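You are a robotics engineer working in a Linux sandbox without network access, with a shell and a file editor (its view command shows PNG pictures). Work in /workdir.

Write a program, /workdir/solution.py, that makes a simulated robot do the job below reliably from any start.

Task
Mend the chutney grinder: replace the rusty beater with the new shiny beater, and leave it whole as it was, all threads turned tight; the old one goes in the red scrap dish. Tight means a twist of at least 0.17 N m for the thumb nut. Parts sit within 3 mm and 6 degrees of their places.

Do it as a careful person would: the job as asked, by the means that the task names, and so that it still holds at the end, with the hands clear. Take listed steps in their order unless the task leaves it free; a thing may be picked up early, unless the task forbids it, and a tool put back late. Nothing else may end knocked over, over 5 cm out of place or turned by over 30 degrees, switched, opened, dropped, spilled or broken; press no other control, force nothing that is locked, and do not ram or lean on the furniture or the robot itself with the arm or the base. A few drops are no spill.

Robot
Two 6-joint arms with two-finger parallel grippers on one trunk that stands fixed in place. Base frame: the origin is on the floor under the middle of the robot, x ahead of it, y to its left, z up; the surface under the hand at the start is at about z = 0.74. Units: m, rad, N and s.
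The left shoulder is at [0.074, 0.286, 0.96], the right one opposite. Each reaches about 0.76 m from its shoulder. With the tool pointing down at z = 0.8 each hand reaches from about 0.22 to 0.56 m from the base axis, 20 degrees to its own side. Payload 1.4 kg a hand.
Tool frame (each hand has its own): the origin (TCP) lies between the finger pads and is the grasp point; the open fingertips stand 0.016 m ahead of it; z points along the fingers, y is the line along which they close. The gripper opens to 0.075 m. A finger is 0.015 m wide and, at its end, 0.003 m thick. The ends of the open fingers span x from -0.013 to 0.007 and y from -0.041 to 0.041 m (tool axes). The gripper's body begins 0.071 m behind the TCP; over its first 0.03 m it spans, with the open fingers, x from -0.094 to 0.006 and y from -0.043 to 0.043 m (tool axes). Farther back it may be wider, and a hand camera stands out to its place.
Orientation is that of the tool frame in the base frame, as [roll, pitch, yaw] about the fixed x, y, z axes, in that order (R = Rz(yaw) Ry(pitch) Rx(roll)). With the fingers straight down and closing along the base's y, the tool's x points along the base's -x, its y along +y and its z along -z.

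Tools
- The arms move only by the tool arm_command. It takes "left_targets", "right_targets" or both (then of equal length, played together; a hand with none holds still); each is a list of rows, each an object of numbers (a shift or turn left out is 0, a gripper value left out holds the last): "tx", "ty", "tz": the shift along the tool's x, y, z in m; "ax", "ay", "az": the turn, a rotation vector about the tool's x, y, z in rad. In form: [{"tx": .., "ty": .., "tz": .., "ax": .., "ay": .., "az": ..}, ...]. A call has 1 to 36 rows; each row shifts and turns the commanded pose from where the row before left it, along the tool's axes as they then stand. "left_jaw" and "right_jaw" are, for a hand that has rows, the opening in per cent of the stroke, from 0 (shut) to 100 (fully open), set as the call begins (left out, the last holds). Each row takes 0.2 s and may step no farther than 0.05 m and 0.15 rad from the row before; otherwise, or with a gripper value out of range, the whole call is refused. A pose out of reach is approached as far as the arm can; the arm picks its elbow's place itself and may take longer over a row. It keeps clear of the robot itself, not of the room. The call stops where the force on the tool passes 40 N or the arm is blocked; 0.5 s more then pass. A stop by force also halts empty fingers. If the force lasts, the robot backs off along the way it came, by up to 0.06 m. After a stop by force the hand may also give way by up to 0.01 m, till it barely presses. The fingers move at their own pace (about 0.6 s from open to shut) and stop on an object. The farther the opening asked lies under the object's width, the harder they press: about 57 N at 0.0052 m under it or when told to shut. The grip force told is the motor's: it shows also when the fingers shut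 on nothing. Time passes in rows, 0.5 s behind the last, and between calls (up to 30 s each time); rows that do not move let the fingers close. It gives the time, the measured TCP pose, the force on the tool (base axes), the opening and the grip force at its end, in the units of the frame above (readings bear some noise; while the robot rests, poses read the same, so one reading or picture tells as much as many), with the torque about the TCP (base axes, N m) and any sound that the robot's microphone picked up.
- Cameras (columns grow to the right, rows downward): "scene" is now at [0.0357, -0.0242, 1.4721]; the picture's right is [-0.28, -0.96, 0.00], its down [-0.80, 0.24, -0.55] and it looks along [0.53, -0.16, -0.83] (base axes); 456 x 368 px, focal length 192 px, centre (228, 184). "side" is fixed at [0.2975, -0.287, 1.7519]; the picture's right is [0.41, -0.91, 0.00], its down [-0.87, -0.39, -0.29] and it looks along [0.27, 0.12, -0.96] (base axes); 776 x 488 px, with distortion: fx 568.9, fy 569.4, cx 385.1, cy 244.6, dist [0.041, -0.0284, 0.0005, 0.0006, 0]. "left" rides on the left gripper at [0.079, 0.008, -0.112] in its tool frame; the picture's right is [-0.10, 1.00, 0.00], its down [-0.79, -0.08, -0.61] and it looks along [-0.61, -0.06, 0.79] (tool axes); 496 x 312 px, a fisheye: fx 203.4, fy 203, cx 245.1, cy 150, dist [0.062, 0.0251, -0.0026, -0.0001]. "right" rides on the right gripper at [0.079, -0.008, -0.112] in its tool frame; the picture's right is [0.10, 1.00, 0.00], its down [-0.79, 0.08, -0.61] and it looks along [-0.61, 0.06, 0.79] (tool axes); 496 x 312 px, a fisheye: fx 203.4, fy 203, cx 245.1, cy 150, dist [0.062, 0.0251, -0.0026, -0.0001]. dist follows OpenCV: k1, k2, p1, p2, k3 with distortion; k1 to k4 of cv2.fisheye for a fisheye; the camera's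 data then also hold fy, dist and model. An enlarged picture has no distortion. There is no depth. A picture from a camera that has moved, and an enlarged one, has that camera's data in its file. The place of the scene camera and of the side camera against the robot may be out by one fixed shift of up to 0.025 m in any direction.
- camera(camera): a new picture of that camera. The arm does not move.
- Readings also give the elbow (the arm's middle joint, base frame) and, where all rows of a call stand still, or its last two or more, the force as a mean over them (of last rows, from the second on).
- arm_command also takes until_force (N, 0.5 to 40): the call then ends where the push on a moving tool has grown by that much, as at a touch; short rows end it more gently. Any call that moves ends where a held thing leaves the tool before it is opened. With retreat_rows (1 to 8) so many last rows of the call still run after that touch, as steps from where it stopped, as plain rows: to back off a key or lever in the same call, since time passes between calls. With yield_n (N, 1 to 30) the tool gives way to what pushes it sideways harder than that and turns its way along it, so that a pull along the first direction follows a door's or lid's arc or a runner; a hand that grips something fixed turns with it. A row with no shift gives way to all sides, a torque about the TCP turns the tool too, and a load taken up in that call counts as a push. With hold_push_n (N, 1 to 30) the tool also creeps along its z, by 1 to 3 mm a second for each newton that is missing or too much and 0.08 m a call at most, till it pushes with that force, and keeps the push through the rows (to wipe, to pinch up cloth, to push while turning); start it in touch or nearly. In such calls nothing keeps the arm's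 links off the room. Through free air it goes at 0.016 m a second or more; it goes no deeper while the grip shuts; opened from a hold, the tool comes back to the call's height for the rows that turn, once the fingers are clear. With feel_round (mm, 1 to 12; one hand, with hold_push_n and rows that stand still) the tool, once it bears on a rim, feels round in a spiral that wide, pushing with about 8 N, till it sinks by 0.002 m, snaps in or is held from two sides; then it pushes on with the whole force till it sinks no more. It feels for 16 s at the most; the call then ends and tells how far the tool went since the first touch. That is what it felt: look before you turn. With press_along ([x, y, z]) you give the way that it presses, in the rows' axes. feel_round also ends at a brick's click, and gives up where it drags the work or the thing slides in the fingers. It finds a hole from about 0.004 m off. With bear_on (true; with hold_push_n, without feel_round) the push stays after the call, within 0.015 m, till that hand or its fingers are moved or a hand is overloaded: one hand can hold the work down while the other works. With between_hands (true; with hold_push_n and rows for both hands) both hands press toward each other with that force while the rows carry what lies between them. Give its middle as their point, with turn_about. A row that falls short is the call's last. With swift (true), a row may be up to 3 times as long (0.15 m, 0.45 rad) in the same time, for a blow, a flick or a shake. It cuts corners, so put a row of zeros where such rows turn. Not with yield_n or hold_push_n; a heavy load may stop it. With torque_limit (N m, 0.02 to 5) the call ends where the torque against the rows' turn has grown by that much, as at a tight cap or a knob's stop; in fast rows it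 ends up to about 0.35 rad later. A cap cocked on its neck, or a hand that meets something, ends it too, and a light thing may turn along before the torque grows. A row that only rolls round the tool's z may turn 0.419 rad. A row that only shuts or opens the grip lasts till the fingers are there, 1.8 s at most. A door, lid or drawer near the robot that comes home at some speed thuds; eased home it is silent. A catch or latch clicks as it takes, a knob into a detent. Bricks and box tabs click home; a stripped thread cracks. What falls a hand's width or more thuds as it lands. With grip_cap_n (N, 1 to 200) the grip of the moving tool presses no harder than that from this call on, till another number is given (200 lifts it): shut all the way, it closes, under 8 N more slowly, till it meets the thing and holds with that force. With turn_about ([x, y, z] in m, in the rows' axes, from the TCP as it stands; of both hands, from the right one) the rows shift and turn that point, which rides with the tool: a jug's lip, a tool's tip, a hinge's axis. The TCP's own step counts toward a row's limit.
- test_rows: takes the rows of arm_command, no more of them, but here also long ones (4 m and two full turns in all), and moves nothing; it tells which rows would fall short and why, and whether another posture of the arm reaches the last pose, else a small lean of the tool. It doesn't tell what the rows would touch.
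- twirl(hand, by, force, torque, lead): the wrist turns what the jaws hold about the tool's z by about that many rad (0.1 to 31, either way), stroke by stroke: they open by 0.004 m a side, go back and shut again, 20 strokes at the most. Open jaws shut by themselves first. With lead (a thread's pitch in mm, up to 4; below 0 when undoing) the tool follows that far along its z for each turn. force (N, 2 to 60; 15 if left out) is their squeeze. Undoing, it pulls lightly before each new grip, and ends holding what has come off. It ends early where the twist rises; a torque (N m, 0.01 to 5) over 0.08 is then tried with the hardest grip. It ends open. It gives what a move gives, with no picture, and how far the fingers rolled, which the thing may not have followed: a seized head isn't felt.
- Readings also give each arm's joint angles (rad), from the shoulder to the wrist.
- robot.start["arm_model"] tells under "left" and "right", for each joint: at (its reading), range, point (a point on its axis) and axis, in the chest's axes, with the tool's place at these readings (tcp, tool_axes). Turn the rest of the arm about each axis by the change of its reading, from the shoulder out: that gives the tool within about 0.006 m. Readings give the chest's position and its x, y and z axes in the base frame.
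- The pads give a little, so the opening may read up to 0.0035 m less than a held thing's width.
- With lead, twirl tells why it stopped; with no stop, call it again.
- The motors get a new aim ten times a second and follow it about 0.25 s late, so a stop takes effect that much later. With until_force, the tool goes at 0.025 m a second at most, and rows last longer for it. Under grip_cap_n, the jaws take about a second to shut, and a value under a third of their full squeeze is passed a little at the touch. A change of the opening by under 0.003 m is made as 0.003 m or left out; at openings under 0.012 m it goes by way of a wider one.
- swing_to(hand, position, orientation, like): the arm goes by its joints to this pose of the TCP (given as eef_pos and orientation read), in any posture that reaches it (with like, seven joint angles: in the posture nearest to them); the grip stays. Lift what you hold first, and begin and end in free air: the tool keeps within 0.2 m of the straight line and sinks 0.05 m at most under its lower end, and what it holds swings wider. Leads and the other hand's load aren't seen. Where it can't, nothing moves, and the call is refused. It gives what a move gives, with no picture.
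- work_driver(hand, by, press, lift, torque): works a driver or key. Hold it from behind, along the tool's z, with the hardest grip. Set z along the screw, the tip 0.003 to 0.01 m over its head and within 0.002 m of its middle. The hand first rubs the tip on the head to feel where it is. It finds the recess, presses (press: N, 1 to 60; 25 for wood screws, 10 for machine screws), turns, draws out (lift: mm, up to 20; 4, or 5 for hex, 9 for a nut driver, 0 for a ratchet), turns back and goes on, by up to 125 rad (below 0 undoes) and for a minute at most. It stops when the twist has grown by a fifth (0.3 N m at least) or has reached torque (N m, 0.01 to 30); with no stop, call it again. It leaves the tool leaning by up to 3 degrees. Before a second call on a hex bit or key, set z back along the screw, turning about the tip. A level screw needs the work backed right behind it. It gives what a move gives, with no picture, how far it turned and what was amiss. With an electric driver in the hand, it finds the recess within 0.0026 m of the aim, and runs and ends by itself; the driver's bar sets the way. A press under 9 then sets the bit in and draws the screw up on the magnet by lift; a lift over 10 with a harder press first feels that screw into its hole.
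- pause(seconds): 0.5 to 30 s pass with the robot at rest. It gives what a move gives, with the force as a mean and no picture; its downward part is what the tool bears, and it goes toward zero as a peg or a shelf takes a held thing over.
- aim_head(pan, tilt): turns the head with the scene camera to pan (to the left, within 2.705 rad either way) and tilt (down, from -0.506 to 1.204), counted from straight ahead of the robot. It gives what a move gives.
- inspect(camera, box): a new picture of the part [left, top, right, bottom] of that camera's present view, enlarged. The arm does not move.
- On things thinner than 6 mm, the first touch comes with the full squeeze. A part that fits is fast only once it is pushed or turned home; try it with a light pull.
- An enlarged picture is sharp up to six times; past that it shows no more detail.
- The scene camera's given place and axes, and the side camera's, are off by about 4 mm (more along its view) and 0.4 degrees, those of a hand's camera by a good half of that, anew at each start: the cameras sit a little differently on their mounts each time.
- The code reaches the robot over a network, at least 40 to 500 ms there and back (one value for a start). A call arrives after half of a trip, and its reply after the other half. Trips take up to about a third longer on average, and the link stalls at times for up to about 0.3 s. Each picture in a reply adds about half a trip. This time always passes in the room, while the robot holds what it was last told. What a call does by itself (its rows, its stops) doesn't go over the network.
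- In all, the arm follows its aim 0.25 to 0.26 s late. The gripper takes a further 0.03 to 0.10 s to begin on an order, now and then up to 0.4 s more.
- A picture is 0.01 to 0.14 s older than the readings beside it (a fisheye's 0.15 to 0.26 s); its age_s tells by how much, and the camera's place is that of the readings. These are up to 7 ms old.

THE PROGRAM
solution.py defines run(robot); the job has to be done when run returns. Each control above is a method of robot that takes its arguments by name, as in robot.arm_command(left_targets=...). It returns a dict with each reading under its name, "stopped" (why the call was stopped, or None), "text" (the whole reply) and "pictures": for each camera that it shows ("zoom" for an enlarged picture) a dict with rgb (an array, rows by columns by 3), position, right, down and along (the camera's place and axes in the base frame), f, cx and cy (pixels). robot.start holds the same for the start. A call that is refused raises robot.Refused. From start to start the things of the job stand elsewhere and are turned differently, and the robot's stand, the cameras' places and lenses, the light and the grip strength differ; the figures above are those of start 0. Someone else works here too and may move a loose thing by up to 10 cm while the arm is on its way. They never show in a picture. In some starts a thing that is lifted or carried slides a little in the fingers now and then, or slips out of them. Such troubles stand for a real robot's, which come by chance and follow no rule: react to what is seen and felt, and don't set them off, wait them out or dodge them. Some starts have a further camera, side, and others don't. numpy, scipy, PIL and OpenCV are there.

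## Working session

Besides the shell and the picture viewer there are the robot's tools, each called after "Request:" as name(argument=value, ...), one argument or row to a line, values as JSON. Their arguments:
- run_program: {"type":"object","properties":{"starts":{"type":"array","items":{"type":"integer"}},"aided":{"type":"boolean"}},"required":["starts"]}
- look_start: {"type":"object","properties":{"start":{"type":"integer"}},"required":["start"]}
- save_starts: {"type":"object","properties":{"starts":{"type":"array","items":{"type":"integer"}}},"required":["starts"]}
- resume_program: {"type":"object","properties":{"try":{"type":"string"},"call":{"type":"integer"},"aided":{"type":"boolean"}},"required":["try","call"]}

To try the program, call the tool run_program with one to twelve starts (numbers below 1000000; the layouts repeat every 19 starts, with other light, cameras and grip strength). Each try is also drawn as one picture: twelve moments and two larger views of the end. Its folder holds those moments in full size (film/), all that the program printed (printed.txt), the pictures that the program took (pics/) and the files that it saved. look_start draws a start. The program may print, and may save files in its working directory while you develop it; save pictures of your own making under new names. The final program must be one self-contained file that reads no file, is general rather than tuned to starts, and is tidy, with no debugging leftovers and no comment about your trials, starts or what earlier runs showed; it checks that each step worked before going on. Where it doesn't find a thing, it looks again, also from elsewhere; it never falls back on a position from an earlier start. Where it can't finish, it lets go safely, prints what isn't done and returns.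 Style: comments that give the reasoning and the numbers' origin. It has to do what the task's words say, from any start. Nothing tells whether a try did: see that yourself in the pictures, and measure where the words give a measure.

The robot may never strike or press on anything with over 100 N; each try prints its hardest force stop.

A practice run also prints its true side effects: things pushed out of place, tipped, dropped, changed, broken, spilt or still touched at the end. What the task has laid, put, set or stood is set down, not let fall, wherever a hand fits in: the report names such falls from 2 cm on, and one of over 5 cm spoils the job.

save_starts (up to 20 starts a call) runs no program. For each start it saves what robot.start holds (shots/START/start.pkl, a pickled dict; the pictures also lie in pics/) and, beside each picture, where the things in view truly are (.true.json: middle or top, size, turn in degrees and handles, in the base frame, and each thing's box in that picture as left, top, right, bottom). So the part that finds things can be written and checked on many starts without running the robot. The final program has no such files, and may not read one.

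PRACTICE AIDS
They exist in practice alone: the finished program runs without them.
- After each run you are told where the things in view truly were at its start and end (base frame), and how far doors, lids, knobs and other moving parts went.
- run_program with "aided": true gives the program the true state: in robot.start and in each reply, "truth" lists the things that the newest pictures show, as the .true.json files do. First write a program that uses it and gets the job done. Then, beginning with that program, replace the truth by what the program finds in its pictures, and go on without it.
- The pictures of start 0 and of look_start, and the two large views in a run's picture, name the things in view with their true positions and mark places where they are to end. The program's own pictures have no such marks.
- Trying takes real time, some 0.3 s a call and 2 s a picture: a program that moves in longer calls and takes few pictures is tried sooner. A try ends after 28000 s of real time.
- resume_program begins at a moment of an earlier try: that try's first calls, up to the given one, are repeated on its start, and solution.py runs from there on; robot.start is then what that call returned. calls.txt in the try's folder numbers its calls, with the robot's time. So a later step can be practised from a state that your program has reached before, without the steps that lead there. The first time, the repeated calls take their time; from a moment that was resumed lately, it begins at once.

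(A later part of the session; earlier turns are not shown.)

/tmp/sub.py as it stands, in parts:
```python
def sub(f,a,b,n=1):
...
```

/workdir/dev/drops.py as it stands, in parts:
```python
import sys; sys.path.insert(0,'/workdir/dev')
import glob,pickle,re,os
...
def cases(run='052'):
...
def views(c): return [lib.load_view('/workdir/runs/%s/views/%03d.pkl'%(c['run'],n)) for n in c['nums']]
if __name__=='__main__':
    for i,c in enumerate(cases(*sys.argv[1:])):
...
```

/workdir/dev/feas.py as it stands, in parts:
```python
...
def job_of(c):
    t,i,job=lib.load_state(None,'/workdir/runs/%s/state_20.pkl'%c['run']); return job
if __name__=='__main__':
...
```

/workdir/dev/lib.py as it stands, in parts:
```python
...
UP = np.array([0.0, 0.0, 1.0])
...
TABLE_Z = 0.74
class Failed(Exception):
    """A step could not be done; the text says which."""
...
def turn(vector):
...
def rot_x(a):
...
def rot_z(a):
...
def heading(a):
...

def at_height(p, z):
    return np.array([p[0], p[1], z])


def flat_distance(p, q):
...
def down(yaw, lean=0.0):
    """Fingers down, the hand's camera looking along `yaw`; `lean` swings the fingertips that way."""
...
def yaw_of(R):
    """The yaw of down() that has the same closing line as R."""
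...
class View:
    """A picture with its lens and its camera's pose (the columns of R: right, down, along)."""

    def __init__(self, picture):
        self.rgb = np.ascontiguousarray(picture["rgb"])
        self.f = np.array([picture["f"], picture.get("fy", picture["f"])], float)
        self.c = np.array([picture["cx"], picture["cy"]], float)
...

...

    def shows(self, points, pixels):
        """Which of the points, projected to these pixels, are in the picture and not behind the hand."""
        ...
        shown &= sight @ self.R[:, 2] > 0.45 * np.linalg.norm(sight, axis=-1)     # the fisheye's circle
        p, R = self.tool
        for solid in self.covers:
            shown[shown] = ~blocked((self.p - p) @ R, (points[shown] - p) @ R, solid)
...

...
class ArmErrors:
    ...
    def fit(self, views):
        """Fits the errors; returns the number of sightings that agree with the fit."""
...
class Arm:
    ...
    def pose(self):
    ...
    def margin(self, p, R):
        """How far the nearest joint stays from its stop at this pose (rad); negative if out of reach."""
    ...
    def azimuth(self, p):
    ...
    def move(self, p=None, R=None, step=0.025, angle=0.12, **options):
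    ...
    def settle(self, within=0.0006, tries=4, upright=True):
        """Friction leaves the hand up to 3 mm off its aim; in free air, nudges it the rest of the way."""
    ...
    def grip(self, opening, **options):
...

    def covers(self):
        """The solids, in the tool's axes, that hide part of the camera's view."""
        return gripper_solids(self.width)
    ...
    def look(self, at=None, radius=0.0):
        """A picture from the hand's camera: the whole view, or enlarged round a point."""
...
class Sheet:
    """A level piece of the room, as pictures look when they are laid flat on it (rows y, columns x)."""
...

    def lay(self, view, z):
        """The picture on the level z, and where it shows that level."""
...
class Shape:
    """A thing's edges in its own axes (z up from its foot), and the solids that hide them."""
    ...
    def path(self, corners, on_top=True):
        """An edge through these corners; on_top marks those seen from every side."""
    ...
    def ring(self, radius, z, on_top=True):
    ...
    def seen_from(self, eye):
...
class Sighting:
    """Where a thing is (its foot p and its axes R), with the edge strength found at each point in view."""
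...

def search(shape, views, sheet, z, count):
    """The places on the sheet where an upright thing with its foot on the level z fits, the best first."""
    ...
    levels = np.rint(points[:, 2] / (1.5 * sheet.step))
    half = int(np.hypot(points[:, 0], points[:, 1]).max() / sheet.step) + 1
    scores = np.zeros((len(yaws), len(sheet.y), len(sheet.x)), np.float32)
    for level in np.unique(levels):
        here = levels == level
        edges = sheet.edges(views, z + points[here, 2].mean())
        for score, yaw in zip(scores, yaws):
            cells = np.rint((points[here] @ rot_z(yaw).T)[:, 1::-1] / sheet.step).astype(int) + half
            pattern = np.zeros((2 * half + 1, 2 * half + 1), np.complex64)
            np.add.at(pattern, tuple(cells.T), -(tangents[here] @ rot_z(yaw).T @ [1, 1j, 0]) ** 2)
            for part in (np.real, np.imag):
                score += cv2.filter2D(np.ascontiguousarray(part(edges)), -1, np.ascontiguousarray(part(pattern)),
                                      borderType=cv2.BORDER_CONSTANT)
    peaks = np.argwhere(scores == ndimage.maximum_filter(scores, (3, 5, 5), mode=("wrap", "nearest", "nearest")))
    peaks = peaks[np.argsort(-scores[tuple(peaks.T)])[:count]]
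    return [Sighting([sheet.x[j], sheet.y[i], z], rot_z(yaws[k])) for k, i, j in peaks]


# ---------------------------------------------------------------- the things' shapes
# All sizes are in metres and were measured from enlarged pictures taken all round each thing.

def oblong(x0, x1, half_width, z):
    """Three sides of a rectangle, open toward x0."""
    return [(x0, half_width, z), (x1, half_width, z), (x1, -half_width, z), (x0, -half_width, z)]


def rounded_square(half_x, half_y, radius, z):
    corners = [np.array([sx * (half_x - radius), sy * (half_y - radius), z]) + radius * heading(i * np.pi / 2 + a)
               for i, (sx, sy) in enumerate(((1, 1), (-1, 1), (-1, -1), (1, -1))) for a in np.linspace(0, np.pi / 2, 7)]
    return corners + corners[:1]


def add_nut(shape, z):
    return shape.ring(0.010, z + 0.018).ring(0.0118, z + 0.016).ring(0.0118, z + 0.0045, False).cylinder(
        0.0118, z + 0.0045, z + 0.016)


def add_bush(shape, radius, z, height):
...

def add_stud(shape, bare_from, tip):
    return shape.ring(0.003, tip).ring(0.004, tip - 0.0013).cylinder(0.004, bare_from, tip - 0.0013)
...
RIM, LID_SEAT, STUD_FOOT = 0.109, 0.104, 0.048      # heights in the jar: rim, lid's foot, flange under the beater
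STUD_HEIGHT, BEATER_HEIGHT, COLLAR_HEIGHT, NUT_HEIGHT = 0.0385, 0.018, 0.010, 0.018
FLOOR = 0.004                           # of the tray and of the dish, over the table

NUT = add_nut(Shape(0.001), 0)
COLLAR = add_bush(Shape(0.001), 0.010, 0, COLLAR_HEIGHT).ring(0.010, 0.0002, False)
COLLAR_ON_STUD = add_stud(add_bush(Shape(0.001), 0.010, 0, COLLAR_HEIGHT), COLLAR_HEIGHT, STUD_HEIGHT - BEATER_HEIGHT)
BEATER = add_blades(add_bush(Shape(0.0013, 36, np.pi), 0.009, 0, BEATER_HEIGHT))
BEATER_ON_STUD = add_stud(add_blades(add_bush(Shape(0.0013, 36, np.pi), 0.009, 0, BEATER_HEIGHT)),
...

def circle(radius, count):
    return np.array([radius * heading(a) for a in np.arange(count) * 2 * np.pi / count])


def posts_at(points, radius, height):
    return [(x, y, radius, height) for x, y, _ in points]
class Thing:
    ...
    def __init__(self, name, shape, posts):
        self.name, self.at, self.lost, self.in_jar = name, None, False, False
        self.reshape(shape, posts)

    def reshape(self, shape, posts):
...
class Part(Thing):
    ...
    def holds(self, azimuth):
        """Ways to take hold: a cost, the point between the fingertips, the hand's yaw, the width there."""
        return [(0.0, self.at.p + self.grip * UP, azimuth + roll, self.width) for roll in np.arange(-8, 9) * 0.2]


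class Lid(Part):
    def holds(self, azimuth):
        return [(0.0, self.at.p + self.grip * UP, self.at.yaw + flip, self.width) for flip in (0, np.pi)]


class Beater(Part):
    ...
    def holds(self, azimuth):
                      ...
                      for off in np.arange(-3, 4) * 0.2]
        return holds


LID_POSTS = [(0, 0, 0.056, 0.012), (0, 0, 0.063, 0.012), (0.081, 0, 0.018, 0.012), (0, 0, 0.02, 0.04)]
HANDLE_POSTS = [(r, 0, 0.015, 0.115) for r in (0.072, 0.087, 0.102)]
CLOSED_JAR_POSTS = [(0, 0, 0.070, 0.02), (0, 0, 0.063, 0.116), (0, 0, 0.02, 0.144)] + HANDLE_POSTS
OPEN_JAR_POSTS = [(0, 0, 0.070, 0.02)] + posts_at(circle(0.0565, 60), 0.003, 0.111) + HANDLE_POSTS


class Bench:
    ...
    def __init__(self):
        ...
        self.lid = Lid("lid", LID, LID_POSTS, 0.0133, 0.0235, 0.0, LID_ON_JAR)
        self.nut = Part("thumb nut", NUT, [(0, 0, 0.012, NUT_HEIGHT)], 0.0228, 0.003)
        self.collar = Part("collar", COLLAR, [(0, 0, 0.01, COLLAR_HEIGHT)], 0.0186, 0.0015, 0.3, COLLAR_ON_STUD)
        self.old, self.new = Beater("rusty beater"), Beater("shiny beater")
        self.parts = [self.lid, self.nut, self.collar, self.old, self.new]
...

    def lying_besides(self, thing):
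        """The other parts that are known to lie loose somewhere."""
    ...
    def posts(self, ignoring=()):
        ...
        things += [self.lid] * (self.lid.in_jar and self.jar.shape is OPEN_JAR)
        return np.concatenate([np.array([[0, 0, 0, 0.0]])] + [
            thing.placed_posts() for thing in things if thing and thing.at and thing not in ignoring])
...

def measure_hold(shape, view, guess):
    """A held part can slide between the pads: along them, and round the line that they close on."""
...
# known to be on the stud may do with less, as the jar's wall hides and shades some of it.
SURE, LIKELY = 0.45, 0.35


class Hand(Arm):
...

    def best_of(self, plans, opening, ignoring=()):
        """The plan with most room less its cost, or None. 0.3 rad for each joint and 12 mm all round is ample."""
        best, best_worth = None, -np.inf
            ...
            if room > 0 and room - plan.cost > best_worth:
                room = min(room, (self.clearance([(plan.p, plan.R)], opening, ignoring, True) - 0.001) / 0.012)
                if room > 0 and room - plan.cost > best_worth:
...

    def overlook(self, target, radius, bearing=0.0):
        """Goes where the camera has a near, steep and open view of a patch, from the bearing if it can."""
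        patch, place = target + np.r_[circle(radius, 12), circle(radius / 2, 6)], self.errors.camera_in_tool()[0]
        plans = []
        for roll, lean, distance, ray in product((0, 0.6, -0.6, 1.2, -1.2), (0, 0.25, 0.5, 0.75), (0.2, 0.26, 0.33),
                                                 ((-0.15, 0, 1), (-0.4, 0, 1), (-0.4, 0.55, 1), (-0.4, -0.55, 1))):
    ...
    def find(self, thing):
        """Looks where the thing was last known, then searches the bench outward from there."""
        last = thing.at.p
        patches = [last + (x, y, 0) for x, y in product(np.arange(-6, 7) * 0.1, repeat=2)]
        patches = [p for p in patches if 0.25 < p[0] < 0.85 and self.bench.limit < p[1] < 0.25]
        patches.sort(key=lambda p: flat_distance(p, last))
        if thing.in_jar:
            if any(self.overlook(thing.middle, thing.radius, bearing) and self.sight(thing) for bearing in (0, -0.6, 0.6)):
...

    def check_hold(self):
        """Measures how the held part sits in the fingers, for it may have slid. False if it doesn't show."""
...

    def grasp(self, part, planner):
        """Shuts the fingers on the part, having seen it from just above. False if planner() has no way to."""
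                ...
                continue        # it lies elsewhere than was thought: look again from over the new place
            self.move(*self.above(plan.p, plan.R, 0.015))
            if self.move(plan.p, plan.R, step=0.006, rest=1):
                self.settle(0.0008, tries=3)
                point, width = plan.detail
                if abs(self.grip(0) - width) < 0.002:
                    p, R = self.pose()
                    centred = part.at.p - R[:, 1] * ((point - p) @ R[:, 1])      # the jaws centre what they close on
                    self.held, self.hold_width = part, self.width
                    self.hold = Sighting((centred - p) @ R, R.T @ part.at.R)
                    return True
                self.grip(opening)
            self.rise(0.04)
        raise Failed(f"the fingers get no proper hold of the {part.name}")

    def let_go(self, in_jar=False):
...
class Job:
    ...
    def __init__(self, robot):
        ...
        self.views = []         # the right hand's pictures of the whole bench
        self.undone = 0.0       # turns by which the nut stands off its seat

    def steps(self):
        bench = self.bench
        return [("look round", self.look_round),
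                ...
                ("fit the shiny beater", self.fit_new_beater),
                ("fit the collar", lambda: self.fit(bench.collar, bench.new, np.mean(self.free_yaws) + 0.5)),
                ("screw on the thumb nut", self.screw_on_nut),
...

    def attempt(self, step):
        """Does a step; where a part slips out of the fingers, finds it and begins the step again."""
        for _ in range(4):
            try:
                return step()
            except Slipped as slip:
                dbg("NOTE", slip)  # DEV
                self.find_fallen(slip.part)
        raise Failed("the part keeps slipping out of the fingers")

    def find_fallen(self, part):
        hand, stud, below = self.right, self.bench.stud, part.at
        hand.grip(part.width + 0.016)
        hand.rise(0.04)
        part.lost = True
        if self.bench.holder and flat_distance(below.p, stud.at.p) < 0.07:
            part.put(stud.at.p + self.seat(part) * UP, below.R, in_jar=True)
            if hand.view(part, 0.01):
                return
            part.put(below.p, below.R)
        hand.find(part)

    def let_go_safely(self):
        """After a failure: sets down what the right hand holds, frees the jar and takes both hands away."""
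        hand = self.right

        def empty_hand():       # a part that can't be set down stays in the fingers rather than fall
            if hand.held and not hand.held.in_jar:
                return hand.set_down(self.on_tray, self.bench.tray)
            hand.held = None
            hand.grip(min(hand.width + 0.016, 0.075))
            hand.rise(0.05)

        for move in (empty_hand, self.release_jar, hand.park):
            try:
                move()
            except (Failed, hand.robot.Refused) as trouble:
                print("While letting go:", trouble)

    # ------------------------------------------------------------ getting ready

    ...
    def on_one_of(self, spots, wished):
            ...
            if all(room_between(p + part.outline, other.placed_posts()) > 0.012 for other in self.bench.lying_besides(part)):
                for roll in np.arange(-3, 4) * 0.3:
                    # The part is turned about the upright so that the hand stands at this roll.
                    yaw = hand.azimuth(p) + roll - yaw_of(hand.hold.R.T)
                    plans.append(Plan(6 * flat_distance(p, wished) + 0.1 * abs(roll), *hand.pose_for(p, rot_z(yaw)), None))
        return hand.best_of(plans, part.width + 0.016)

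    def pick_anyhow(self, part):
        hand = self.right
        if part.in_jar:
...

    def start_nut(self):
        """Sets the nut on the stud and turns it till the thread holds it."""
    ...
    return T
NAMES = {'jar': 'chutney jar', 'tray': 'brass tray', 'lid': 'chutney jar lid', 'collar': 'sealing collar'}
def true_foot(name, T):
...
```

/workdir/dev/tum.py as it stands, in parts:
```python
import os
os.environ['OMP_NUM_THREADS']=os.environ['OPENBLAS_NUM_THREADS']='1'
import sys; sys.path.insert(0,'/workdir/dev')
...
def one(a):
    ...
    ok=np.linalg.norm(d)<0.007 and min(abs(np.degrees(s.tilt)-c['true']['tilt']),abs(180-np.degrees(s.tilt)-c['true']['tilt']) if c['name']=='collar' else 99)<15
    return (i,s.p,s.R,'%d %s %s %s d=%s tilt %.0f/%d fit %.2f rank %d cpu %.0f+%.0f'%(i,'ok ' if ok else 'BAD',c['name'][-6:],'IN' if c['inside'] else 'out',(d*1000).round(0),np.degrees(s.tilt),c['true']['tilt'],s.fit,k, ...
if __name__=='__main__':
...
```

```bash
cd /workdir; cat > /tmp/edit.py <<'E'
import sys; sys.path.insert(0,'/workdir/dev')
from sub import sub
# --- views
sub('p1_geom.py','''    """A picture with its lens and its camera's pose (the columns of R: right, down, along)."""

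''','''    """A picture with its lens and its camera's pose (the columns of R: right, down, along)."""

    mouth = None        # the middle of the jar's mouth, if only what shows through that counts

''')
sub('p1_geom.py','''        p, R = self.tool
        for solid in self.covers:''','''        if self.mouth is not None:
            shown &= np.linalg.norm(self.carry(points, self.mouth[2]) - self.mouth, axis=-1) < MOUTH_RADIUS
        p, R = self.tool
        for solid in self.covers:''')
sub('p1_geom.py','''    def shows(self, points, pixels):''','''    def carry(self, points, z):
        """Where the lines of sight through these points meet the level z."""
        sight = points - self.p
        return self.p + sight * ((z - self.p[2]) / sight[..., 2:])

    def shows(self, points, pixels):''')
# --- shapes
sub('p5_shapes.py','''def add_stud(shape''','''def add_underside(shape, radius):
    """The rim and the bore's chamfer at a part's foot."""
    return shape.ring(radius, 0.0002, False).ring(0.005, -0.0002, False)


def add_stud(shape''')
sub('p5_shapes.py','''NUT = add_nut(Shape(0.001), 0)
COLLAR = add_bush(Shape(0.001), 0.010, 0, COLLAR_HEIGHT).ring(0.010, 0.0002, False)''','''NUT = add_underside(add_nut(Shape(0.001), 0), 0.008)
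COLLAR = add_underside(add_bush(Shape(0.001), 0.010, 0, COLLAR_HEIGHT), 0.010)''')
sub('p5_shapes.py','''BEATER = add_blades(add_bush(Shape(0.0013, 36, np.pi), 0.009, 0, BEATER_HEIGHT))''','''BEATER = add_underside(add_blades(add_bush(Shape(0.0013, 36, np.pi), 0.009, 0, BEATER_HEIGHT)), 0.009)''')
sub('p5_shapes.py','''STUD_HEIGHT, BEATER''','''MOUTH_RADIUS, FLANGE_HEIGHT = 0.054, 0.003          # the flange stands that high over the jar's floor
STUD_HEIGHT, BEATER''')
# --- search
sub('p4_sight.py','''def search(shape, views, sheet, z, count):''','''def match(edges, offsets, directions):
    """How well a pattern of edge points (offsets in cells, x and y) lies on the field, with its origin on each cell."""
    half = np.abs(offsets).max()
    pattern = np.zeros((2 * half + 1, 2 * half + 1), np.complex64)
    np.add.at(pattern, tuple(offsets.T[::-1] + half), -(directions @ [1, 1j, 0]) ** 2)
    return sum(cv2.filter2D(np.ascontiguousarray(part(edges)), -1, np.ascontiguousarray(part(pattern)),
                            borderType=cv2.BORDER_CONSTANT) for part in (np.real, np.imag))


def peaks_of(scores, count, size, mode="nearest"):
    peaks = np.argwhere(scores == ndimage.maximum_filter(scores, size, mode=mode))
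    return [tuple(peak) for peak in peaks[np.argsort(-scores[tuple(peaks.T)])[:count]]]


def search(shape, views, sheet, z, count):''')
s=open('/workdir/src/p4_sight.py').read()
a=s.index('    half = int(np.hypot(points[:, 0]'); 
s=s[:a]+'''    scores = np.zeros((len(yaws), len(sheet.y), len(sheet.x)), np.float32)
    for level in np.unique(levels):
        here = levels == level
        edges = sheet.edges(views, z + points[here, 2].mean())
        for score, yaw in zip(scores, yaws):
            score += match(edges, sheet.cells(points[here] @ rot_z(yaw).T), tangents[here] @ rot_z(yaw).T)
    peaks = peaks_of(scores, count, (3, 5, 5), ("wrap", "nearest", "nearest"))
    return [Sighting([sheet.x[j], sheet.y[i], z], rot_z(yaws[k])) for k, i, j in peaks]


def search_tumbled(shape, views, places, count):
    """Like search(), for a thing that lies any way up with its middle on one of a block of places.

    Turns are tried 15 degrees apart. Each picture is laid flat and matched with the edges as they would show in it.
    """
    around, middle = places.mean((0, 1, 2)), shape.points[:, 2].max() / 2 * UP
    reach = np.ptp(places[..., 0]) / 2 + 0.04
    sheet = Sheet(around - reach, around + reach, 1.2 * shape.spacing)
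    fields = [sheet.edges([view], around[2]) for view in views]
    cells = [np.clip(sheet.cells(view.carry(places, around[2]) - around + reach), 0, len(sheet.x) - 2) for view in views]
    turns = [turn(tilt * axis) @ rot_z(yaw) for tilt in np.linspace(0, np.pi, 13)
             for axis in circle(1, int(24 * np.sin(tilt)) + 1) for yaw in shape.yaws[::3]]
    scores, best = np.zeros(places.shape[:3]), np.zeros(places.shape[:3], int)
    for i, R in enumerate(turns):
        score = 0
        for view, field, cell in zip(views, fields, cells):
            points, tangents = shape.seen_from((view.p - around) @ R + middle)
            at, ahead = (view.carry(around + (p - middle) @ R.T, around[2]) for p in (points, points + 1e-5 * tangents))
            directions = (ahead - at) / np.maximum(np.linalg.norm(ahead - at, axis=1, keepdims=True), 1e-5)
            score = score + match(field, sheet.cells(at - around), directions)[cell[..., 1], cell[..., 0]]
        best[score > scores], scores = i, np.maximum(score, scores)
    return [Sighting(places[peak] - turns[best[peak]] @ middle, turns[best[peak]]) for peak in peaks_of(scores, count, 3)]


'''
open('/workdir/src/p4_sight.py','w').write(s)
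sub('p4_sight.py','''    def lay(self, view, z):''','''    def cells(self, offsets):
        return np.rint(offsets[..., :2] / self.step).astype(int)

    def lay(self, view, z):''')
sub('p6_bench.py','''def circle(radius, count):
    return np.array([radius * heading(a) for a in np.arange(count) * 2 * np.pi / count])


''','')
sub('p1_geom.py','''def at_height(p, z):''','''def circle(radius, count):
    return np.array([radius * heading(a) for a in np.arange(count) * 2 * np.pi / count])


def at_height(p, z):''')
# --- parts
sub('p6_bench.py','''        self.name, self.at, self.lost, self.in_jar = name, None, False, False
''','''        self.name, self.at, self.lost, self.in_jar = name, None, False, False
        self.tumbled = False        # it has fallen, and lies askew or loose in the jar
''')
sub('p6_bench.py','''for roll in np.arange(-8, 9) * 0.2]

''','''for roll in np.arange(-8, 9) * 0.2]

    def tumbled_holds(self):
        """In the part's own axes: a point on the axis, the line along which the fingers close, the width there."""
        return ([(self.height / 2, across, self.width) for across in circle(1, 42)]
                + [(self.height / 2, side * UP, self.height - 0.001) for side in (1, -1)])

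''')
sub('p6_bench.py','''        return holds

''','''        return holds

    def tumbled_holds(self):
        """By the hub, from either end, so that the fingertips stop short of the blades."""
        return [(z, side * heading(yaw + off), self.width) for z, yaw in ((0.012, 0), (0.016, np.pi / 2), (0.001, np.pi / 2))
                for side in (1, -1) for off in np.arange(-2, 3) * 0.2]

''')
sub('p6_bench.py','''    def lying_besides(self, thing):''','''    def in_bowl(self, p):
        return bool(self.holder) and flat_distance(p, self.stud.at.p) < MOUTH_RADIUS and p[2] > TABLE_Z + 0.03

    def patches(self, last):
        """Points 0.1 m apart, outward from this one, as far as the bench goes and the other arm leaves room."""
        low = (self.tray.at.p[0] - 0.13, self.limit)
        high = (0.85, self.jar.at.p[1] + 0.12 if self.holder else 0.25)
        points = [last + (x, y, 0) for x, y in product(np.arange(-6, 7) * 0.1, repeat=2)]
        return sorted((p for p in points if np.all((low < p[:2]) & (p[:2] < high))), key=lambda p: flat_distance(p, last))

    def lying_besides(self, thing):''')
sub('p6_bench.py','''        return np.concatenate([np.array([[0, 0, 0, 0.0]])]''','''        things += [self.stud] * any(part.tumbled for part in self.parts)     # else the fingers work right at it
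        return np.concatenate([np.array([[0, 0, 0, 0.0]])]''')
sub('p6_bench.py','''        last = thing.at.p
        patches = [last + (x, y, 0) for x, y in product(np.arange(-6, 7) * 0.1, repeat=2)]
        patches = [p for p in patches if 0.25 < p[0] < 0.85 and self.bench.limit < p[1] < 0.25]
        patches.sort(key=lambda p: flat_distance(p, last))
        if thing.in_jar:''','''        patches = self.bench.patches(thing.at.p)
        if thing.in_jar:''')
sub('p6_bench.py','''    def best_of(self, plans, opening, ignoring=()):
        """The plan with most room less its cost, or None. 0.3 rad for each joint and 12 mm all round is ample."""''','''    def best_of(self, plans, opening, ignoring=(), least=0.001):
        """The plan with most room less its cost, or None. 0.3 rad for each joint and 12 mm all round is ample."""''')
sub('p6_bench.py','ignoring, True) - 0.001) / 0.012)','ignoring, True) - least) / 0.012)')
sub('p6_bench.py','def overlook(self, target, radius, bearing=0.0):','def overlook(self, target, radius, bearing=0.0, mouth=None):')
sub('p6_bench.py','''        plans = []
        for roll, lean, distance, ray in''','''        plans, self.lens.mouth = [], mouth
        for roll, lean, distance, ray in''')
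sub('p6_bench.py','''    def check_hold(self):''','''    def sight_tumbled(self, part, around):
        """Looks from four sides for a part that lies any way up round this point of the bench or of the jar's floor."""
        bench, shape, views = self.bench, part.loose_shape, []
        mouth = at_height(around, bench.jar.at.p[2] + RIM) if bench.in_bowl(around) else None
        for bearing in (1.2, 0.0, -0.6, -1.2):
            if self.overlook(around + 0.012 * UP, 0.05, bearing, mouth):
                views.append(self.look(around + 0.012 * UP, 0.065))
                views[-1].mouth = mouth
        if not views:
            return False
        found = locate_tumbled(part, views, around, [other.middle for other in bench.parts if other.at and other is not part])
        log_tumbled(self, part, views, around, found)  # DEV
        if found.fit < SURE + 0.05:     # with so many ways to lie, clutter fits better too
            return False
        if part is bench.collar and found.tilt > np.pi / 2:     # its ends are alike
            found = Sighting(found.p + part.height * found.R[:, 2], found.R @ rot_x(np.pi))
        on_stud = bench.in_bowl(found.p) and flat_distance(found.p, bench.stud.at.p) < 0.004 and found.tilt < 0.15
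        part.lost, part.tumbled = False, not on_stud and (found.tilt > 0.15 or found.p[2] > bench.level(found.p) + 0.006)
        part.put(found.p, found.R if part.tumbled else rot_z(found.yaw), on_stud)
        return True

    def find_tumbled(self, part):
        """Searches outward from where the part was last known; what is near the open jar is likely to be in it."""
        bench, last = self.bench, part.at.p
        places = [at_height(p, bench.level(p)) for p in bench.patches(last)[:16]]
        if bench.holder:
            places.insert(int(flat_distance(last, bench.stud.at.p) / 0.07), bench.stud.at.p - FLANGE_HEIGHT * UP)
        part.lost = True
        if not any(self.sight_tumbled(part, around) for around in places[:2] + places):
            raise Failed(f"the {part.name} is nowhere to be seen")

    def check_hold(self):''')
sub('p6_bench.py','''def measure_hold(shape, view, guess):''','''def locate_tumbled(part, views, around, taken):
    """The best sighting of a part that lies any way up, within 0.06 m of a point of the floor but not on one that is taken."""
    shape, sheet = part.loose_shape, Sheet(around - 0.06, around + 0.06, 0.002)
    places = np.array([sheet.points(around[2] + rise) for rise in np.arange(0.005, 0.052, 0.002)])

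    def best_of(starts, reach):
        found = [refine(shape, views, start, [0.003] * 3 + [0.15] * 3, reach) for start in starts]
        return strongest([Sighting(around, np.eye(3))] + [sighting for sighting in found if all(
            np.linalg.norm(sighting.p + part.height / 2 * sighting.R[:, 2] - p) > 0.011 for p in taken)])

    best = best_of(search_tumbled(shape, views, places, count=60), 3 * shape.spacing)
    # A part looks much the same from both ends; a beater does if its pairs of blades change places.
    flipped = Sighting(best.p + part.height * best.R[:, 2], best.R @ rot_x(np.pi) @ rot_z(np.pi / 2))
    return best_of([best, flipped], 2 * shape.spacing)


def measure_hold(shape, view, guess):''')
sub('p6_bench.py','''    def grasp(self, part, planner):''','''    def plan_tumbled_grasp(self, part):
        """Prefers a hold by which the hand, leaning from -0.55 to 0.9 rad, can turn the part upright."""
        bench, axis, plans = self.bench, part.at.R[:, 2], []
        floor = bench.stud.at.p[2] - FLANGE_HEIGHT if bench.in_bowl(part.middle) else bench.level(part.middle)
        uprights = np.array([down(0, lean)[2] for lean in np.linspace(-0.55, 0.9, 15)])
        for (z, across, width), lean in product(part.tumbled_holds(), np.arange(-6, 10) * 0.1):
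            point, across = part.at.p + z * axis, part.at.R @ across
            R = rot_z(np.arctan2(-across[0], across[1])) @ rot_x(np.arcsin(np.clip(across[2], -1, 1))) @ down(0, lean)
            if abs(across[2]) < 0.55 and (point - part.middle) @ R[:, 2] < 1e-4:
                p = point - R @ (0.001, 0, 0.0105)      # the fingertips go 4 mm past the point
                p[2] = max(p[2], floor + 0.0015 - (finger_points(width + TIGHT) @ R[2]).min())
                askew = np.arccos(np.clip((uprights @ (axis @ R)).max(), -1, 1))
                plans.append(Plan(0.5 * askew + 0.3 * abs(across[2]), p, R, (point, width)))
        # The jar's mouth hardly lets the fingers down to its floor; it gives way where they brush it.
        return self.best_of(plans, part.width + TIGHT, [part], least=-0.003)

    def grasp(self, part, planner):''')
sub('p6_bench.py','''            self.move(*self.above(plan.p, plan.R, 0.015))
            if self.move(plan.p, plan.R, step=0.006, rest=1):
                self.settle(0.0008, tries=3)
                point, width = plan.detail
                if abs(self.grip(0) - width) < 0.002:
                    p, R = self.pose()
                    centred = part.at.p - R[:, 1] * ((point - p) @ R[:, 1])      # the jaws centre what they close on
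                    self.held, self.hold_width = part, self.width
                    self.hold = Sighting((centred - p) @ R, R.T @ part.at.R)
                    return True
                self.grip(opening)
            self.rise(0.04)
        raise Failed(f"the fingers get no proper hold of the {part.name}")
''','''            if self.close_on(part, plan, opening):
                return True
        raise Failed(f"the fingers get no proper hold of the {part.name}")

    def close_on(self, part, plan, opening):
        """Comes down from over the planned hold and shuts; draws back if the jaws don't read the part's width."""
        self.move(*self.above(plan.p, plan.R, 0.015))
        if self.move(plan.p, plan.R, step=0.006, rest=1):
            self.settle(0.0008, tries=3)
            point, width = plan.detail
            if abs(self.grip(0) - width) < 0.002:
                p, R = self.pose()
                centred = part.at.p - R[:, 1] * ((point - p) @ R[:, 1])      # the jaws centre what they close on
                self.held, self.hold_width = part, self.width
                self.hold = Sighting((centred - p) @ R, R.T @ part.at.R)
                return True
            self.grip(opening)
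        self.rise(0.04)
        return False
''')
sub('p6_bench.py','''SURE, LIKELY = 0.45, 0.35
''','''SURE, LIKELY = 0.45, 0.35
TIGHT = 0.010       # the jaws' play round a part where room is short; elsewhere it is 0.016 m
''')
sub('p6_bench.py','''    def covers(self):
        solids = super().covers()''','''    def laying(self, spot, R):
        """A plan to lay the held part at the spot with the hand turned so, at a cost for its tilt and for a fall."""
        part, fingers = self.held, (finger_points(self.width) @ R[2]).min()
        at = self.held_at((np.zeros(3), R))
        lowest = at.p[2] + (part.outline @ at.R[2]).min()
        p = at_height(spot - at.p - part.height / 2 * at.R[:, 2], spot[2] - min(lowest, fingers))
        return Plan(2 * at.tilt + 100 * max(lowest - fingers, 0), p, R, None)

    def covers(self):
        solids = super().covers()''')
# --- job
s=open('/workdir/src/p8_job.py').read()
a=s.index('    def attempt(self, step):'); b=s.index('    def let_go_safely')
s=s[:a]+'''    def attempt(self, step):
        """Does a step; where a part slips out of the fingers, recovers it and begins the step again."""
        while self.slips < 10:
            try:
                return step()
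            except Slipped as slip:
                dbg("NOTE", slip)  # DEV
                self.slips += 1
                (self.recover_lid if slip.part is self.bench.lid else self.recover)(slip.part)
        raise Failed("the parts keep slipping out of the fingers")

    def recover_lid(self, lid):
        hand, stud, below = self.right, self.bench.stud, lid.at
        hand.grip(lid.width + 0.016)
        hand.rise(0.04)
        lid.lost = True
        if flat_distance(below.p, stud.at.p) < 0.07:
            lid.put(stud.at.p + self.seat(lid) * UP, below.R, in_jar=True)
            if hand.view(lid, 0.01):
                return
            lid.put(below.p, below.R)
        hand.find(lid)

    def recover(self, part):
        """Finds a fallen part. Unless it is back on the stud or stands upright, moves it to the tray,
        turning it up by as much as the hand can lean; one that is upside down takes two such moves."""
        hand, bench, stirred = self.right, self.bench, False
        for _ in range(10):
            hand.grip(part.width + 0.016)
            hand.rise(0.04)
            hand.find_tumbled(part)
            if not part.tumbled:
                break
            stirred |= bench.in_bowl(part.middle)
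            plan = hand.plan_tumbled_grasp(part)
            log_plan(hand, part, plan)  # DEV
            if plan is None:
                raise Failed(f"the {part.name} has fallen where the fingers can't get at it")
            hand.travel(*hand.above(plan.p, plan.R, 0.04), plan.detail[1] + TIGHT)
            with suppress(Slipped):
                if hand.close_on(part, plan, plan.detail[1] + TIGHT):
                    hand.rise(0.03, step=0.007)
                    hand.set_down(self.on_tray, bench.tray)
        else:
            raise Failed(f"the {part.name} can't be stood up again")
        if stirred and bench.new.in_jar:        # the fall and the fingers have turned the blades out of line
            again = [self.fit_new_beater]
            if bench.collar.in_jar:
                again = [lambda: self.put_on_tray(bench.collar), self.fit_new_beater, self.fit_collar]
            for step in again:
                self.attempt(step)

'''+s[b:]
open('/workdir/src/p8_job.py','w').write(s)
sub('p8_job.py','''its seat

''','''its seat
        self.slips = 0

''')
sub('p8_job.py','''lambda: self.fit(bench.collar, bench.new, np.mean(self.free_yaws) + 0.5)),''','''self.fit_collar),''')
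sub('p8_job.py','''    def start_nut(self):''','''    def fit_collar(self):
        self.fit(self.bench.collar, self.bench.new, np.mean(self.free_yaws) + 0.5)

    def start_nut(self):''')
sub('p8_job.py','for move in (empty_hand, self.release_jar, hand.park):','for move in (empty_hand, hand.park, self.release_jar):')
sub('p8_job.py','''                for roll in np.arange(-3, 4) * 0.3:
                    # The part is turned about the upright so that the hand stands at this roll.
                    yaw = hand.azimuth(p) + roll - yaw_of(hand.hold.R.T)
                    plans.append(Plan(6 * flat_distance(p, wished) + 0.1 * abs(roll), *hand.pose_for(p, rot_z(yaw)), None))
''','''                for roll in np.arange(-3, 4) * 0.3:
                    cost, yaw = 6 * flat_distance(p, wished) + 0.1 * abs(roll), hand.azimuth(p) + roll
                    if part.tumbled:
                        ways = [hand.laying(p, down(yaw, lean)) for lean in np.arange(-8, 9) * 0.15]
                        plans += [way._replace(cost=way.cost + 0.3 * cost) for way in ways]
                    else:       # the upright part is turned so that the hand stands at this yaw
                        plans.append(Plan(cost, *hand.pose_for(p, rot_z(yaw - yaw_of(hand.hold.R.T))), None))
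''')
E
python3 /tmp/edit.py; cat >> dev/devlib.py <<'E'
def log_tumbled(hand, part, views, around, found):
    T = {}
    for v in views: T.update(v.truth)
    t = T.get(NAMES.get(part.name, part.name)) or {}
    mid = found.p + found.R[:, 2] * part.height / 2
    pickle.dump(dict(name=part.name, nums=[v.num for v in views], around=around, mouth=views[0].mouth, p=found.p, R=found.R, true=t), open('views/%03d.t' % views[0].num, 'wb'))
    dbg('TUM', part.name, 'v%d' % views[0].num, 'IN' if views[0].mouth is not None else 'out', mid, 'tilt %.0f' % np.degrees(found.tilt), 'fit %.2f' % found.fit,
        'true', t.get('centre'), t.get('tilt'), '' if 'centre' not in t else ((mid - t['centre']) * 1000).round(0))
def log_plan(hand, part, plan):
    if plan is None: dbg('PLAN none'); return
    dbg('PLAN', 'cost %.2f' % plan.cost, 'yaw %.2f lean %.2f side %.2f' % (yaw_of(plan.R), np.arctan2(-plan.R[2, 0], -plan.R[2, 2]), plan.R[2, 1]), 'w', round(plan.detail[1], 4),
        'room %.1f' % (1000 * hand.clearance([(plan.p, plan.R)], part.width + TIGHT, [part], True)), 'margin %.2f' % hand.margin(plan.p, plan.R), plan.p)
E
dev/b.sh; cat > dev/tum2.py <<'E'
import os
os.environ['OMP_NUM_THREADS']=os.environ['OPENBLAS_NUM_THREADS']='1'
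import sys; sys.path.insert(0,'/workdir/dev')
from drops import *
from lib import *
import time
cv2.setNumThreads(1)
def one(i):
    c=cases()[i]; V=views(c); t0=time.process_time()
    job=lib.load_state(None,'/workdir/runs/%s/state_20.pkl'%c['run'])[2]; hand,bench=job.right,job.bench; hand.held=None
    B=Bench()
    for a in ('nut','collar','old','new','lid','jar','tray','dish','stud','holder'):
        o=getattr(bench,a); o.tumbled=False
        if a in ('nut','collar','old','new'): o.loose_shape=getattr(B,a).loose_shape; o.outline=getattr(B,a).outline; o.at=None; o.in_jar=False
    part={'thumb nut':bench.nut,'collar':bench.collar,'rusty beater':bench.old}[c['name']]
    stud=c['stud']; bench.stud.at.p[:]=stud; bench.jar.at.p[:2]=stud[:2]
    for o,z in ((bench.old,0),(bench.collar,0.018))[:{'thumb nut':2,'collar':1,'rusty beater':0}[c['name']]]: o.put(stud+z*UP,np.eye(3),True)
    around=stud-FLANGE_HEIGHT*UP if c['inside'] else at_height(c['targets'][-1],0.744)
    it=iter(V); hand.overlook=lambda *a: True; hand.look=lambda *a: next(it)
    lib.log_tumbled=lambda h,p,v,a,f: L.append(f); L=[]
    seen=hand.sight_tumbled(part,around); s=L[0]; t1=time.process_time()
    tj=[v.truth.get('chutney jar') for v in V]; tj=[t for t in tj if t]
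    off=at_height(np.array(tj[0]['centre'])-0.023*heading(np.radians(tj[0]['yaw']))-c['stud'],0) if tj else 0
    d=s.p+s.R[:,2]*part.height/2+off-c['true']['centre']
    ok=np.linalg.norm(d)<0.007 and min(abs(np.degrees(s.tilt)-c['true']['tilt']),abs(180-np.degrees(s.tilt)-c['true']['tilt']) if c['name']=='collar' else 99)<15
    txt='%d %s %s %s d=%s tilt %.0f/%d fit %.2f seen %d stud %d tum %d cpu %.0f'%(i,'ok ' if ok else 'BAD',c['name'][-6:],'IN' if c['inside'] else 'out',(d*1000).round(0),np.degrees(s.tilt),c['true']['tilt'],s.fit,seen,part.in_jar,part.tumbled,t1-t0)
    if seen and part.tumbled:
        plan=hand.plan_tumbled_grasp(part); lib.dbg=lambda *a: L.append(' '.join(map(str,a[1:-1]))); lib.log_plan(hand,part,plan); txt+=' | '+str(L[-1])
        if plan:
            hand.held=part; hand.hold=Sighting((part.at.p-plan.p)@plan.R,plan.R.T@part.at.R); hand.p,hand.R=plan.p,plan.R; hand.reply=dict(hand.reply,right_width=plan.detail[1])
            t2=time.process_time(); q=job.on_tray()
            txt+=' | down '+('none' if q is None else 'tilt %.0f lean %.2f cost %.2f'%(np.degrees(hand.held_at((q.p,q.R)).tilt),np.arctan2(-q.R[2,0],-q.R[2,2]),q.cost))+' cpu %.0f+%.0f'%(t2-t1,time.process_time()-t2)
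    return txt
if __name__=='__main__':
    from multiprocessing import Pool
    ids=[int(a) for a in sys.argv[1:]] or range(len(cases()))
    with Pool(2) as P:
        for r in P.imap(one,ids): print(r,flush=True)
E
time timeout 570 python3 dev/tum2.py 0 3 4 8 9 11 14 18 20 21 23 26 27 30 33 35 1 7 24
```

```text
0 ok  mb nut IN d=[ 1. -1.  0.] tilt 148/149 fit 0.75 seen 1 stud 0 tum 1 cpu 5 | cost 0.69 yaw -0.68 lean -0.60 side 0.27 w 0.0228 room -0.9 margin 0.17 | down tilt 66 lean 0.90 cost 2.37 cpu 1+1
3 ok  mb nut IN d=[-1. -0.  1.] tilt 1/0 fit 0.82 seen 1 stud 1 tum 0 cpu 5
4 ok  mb nut IN d=[1. 1. 1.] tilt 179/180 fit 0.85 seen 1 stud 0 tum 1 cpu 5 | cost 0.91 yaw -1.62 lean -0.50 side 0.00 w 0.0228 room -0.5 margin 0.21 | down tilt 99 lean 0.90 cost 3.56 cpu 1+1
8 ok  collar IN d=[-0.  1.  1.] tilt 180/0 fit 0.75 seen 1 stud 1 tum 0 cpu 4
9 BAD collar IN d=[-16. -28.   4.] tilt 56/0 fit 0.44 seen 0 stud 0 tum 0 cpu 4
11 ok  mb nut IN d=[ 0. -1.  2.] tilt 168/168 fit 0.78 seen 1 stud 0 tum 1 cpu 4 | cost 0.80 yaw -0.36 lean 0.90 side 0.08 w 0.0228 room -1.3 margin 0.78 | down tilt 91 lean -0.45 cost 3.31 cpu 1+1
14 ok  mb nut IN d=[ 1. -0. -0.] tilt 160/161 fit 0.75 seen 1 stud 0 tum 1 cpu 5 | cost 0.82 yaw -0.81 lean -0.30 side -0.01 w 0.0228 room 0.8 margin 0.51 | down tilt 91 lean 0.90 cost 3.27 cpu 1+1
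18 BAD collar IN d=[67. 22.  9.] tilt 118/90 fit 0.44 seen 0 stud 0 tum 0 cpu 4
20 ok  mb nut out d=[ 0. -2.  1.] tilt 180/180 fit 0.76 seen 1 stud 0 tum 1 cpu 4 | cost 0.89 yaw 1.70 lean -0.60 side 0.00 w 0.0228 room 3.4 margin 0.70 | down tilt 94 lean 0.90 cost 3.38 cpu 1+1
21 ok  collar IN d=[ 1. -1.  1.] tilt 1/0 fit 0.85 seen 1 stud 0 tum 1 cpu 4 | cost 0.05 yaw 0.09 lean -0.20 side -0.01 w 0.0186 room 0.7 margin 0.26 | down tilt 2 lean -0.15 cost 0.11 cpu 1+1
23 ok  mb nut IN d=[-0.  1.  1.] tilt 179/180 fit 0.74 seen 1 stud 0 tum 1 cpu 5 | cost 0.93 yaw -0.05 lean 0.80 side -0.01 w 0.0228 room 3.6 margin 0.87 | down tilt 109 lean -0.45 cost 3.93 cpu 1+1
26 BAD mb nut IN d=[-80. -17.  -3.] tilt 98/180 fit 0.48 seen 0 stud 0 tum 0 cpu 5
27 ok  collar out d=[ 2. -2.  1.] tilt 88/90 fit 0.74 seen 1 stud 0 tum 1 cpu 4 | cost 0.27 yaw -1.29 lean -0.30 side -0.19 w 0.0186 room 9.0 margin 0.33 | down tilt 20 lean 0.90 cost 0.78 cpu 0+1
30 BAD collar IN d=[33. 45.  4.] tilt 64/90 fit 0.47 seen 0 stud 0 tum 0 cpu 4
33 ok  collar IN d=[ 1. -0.  2.] tilt 91/90 fit 0.66 seen 1 stud 0 tum 1 cpu 4 | cost 0.22 yaw 1.62 lean 0.80 side 0.20 w 0.0186 room 2.3 margin 0.70 | down tilt 26 lean -0.30 cost 1.00 cpu 0+1
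35 BAD mb nut IN d=[37. 48.  2.] tilt 67/180 fit 0.41 seen 0 stud 0 tum 0 cpu 5
1 ok  collar out d=[2. 0. 1.] tilt 1/0 fit 0.84 seen 1 stud 0 tum 0 cpu 4
7 ok  mb nut out d=[ 2. -0.  1.] tilt 0/0 fit 0.78 seen 1 stud 0 tum 0 cpu 5
24 ok  collar out d=[ 2. -1.  1.] tilt 1/180 fit 0.88 seen 1 stud 0 tum 0 cpu 4
real	0m51.301s
user	1m36.931s
sys	0m0.649s
```

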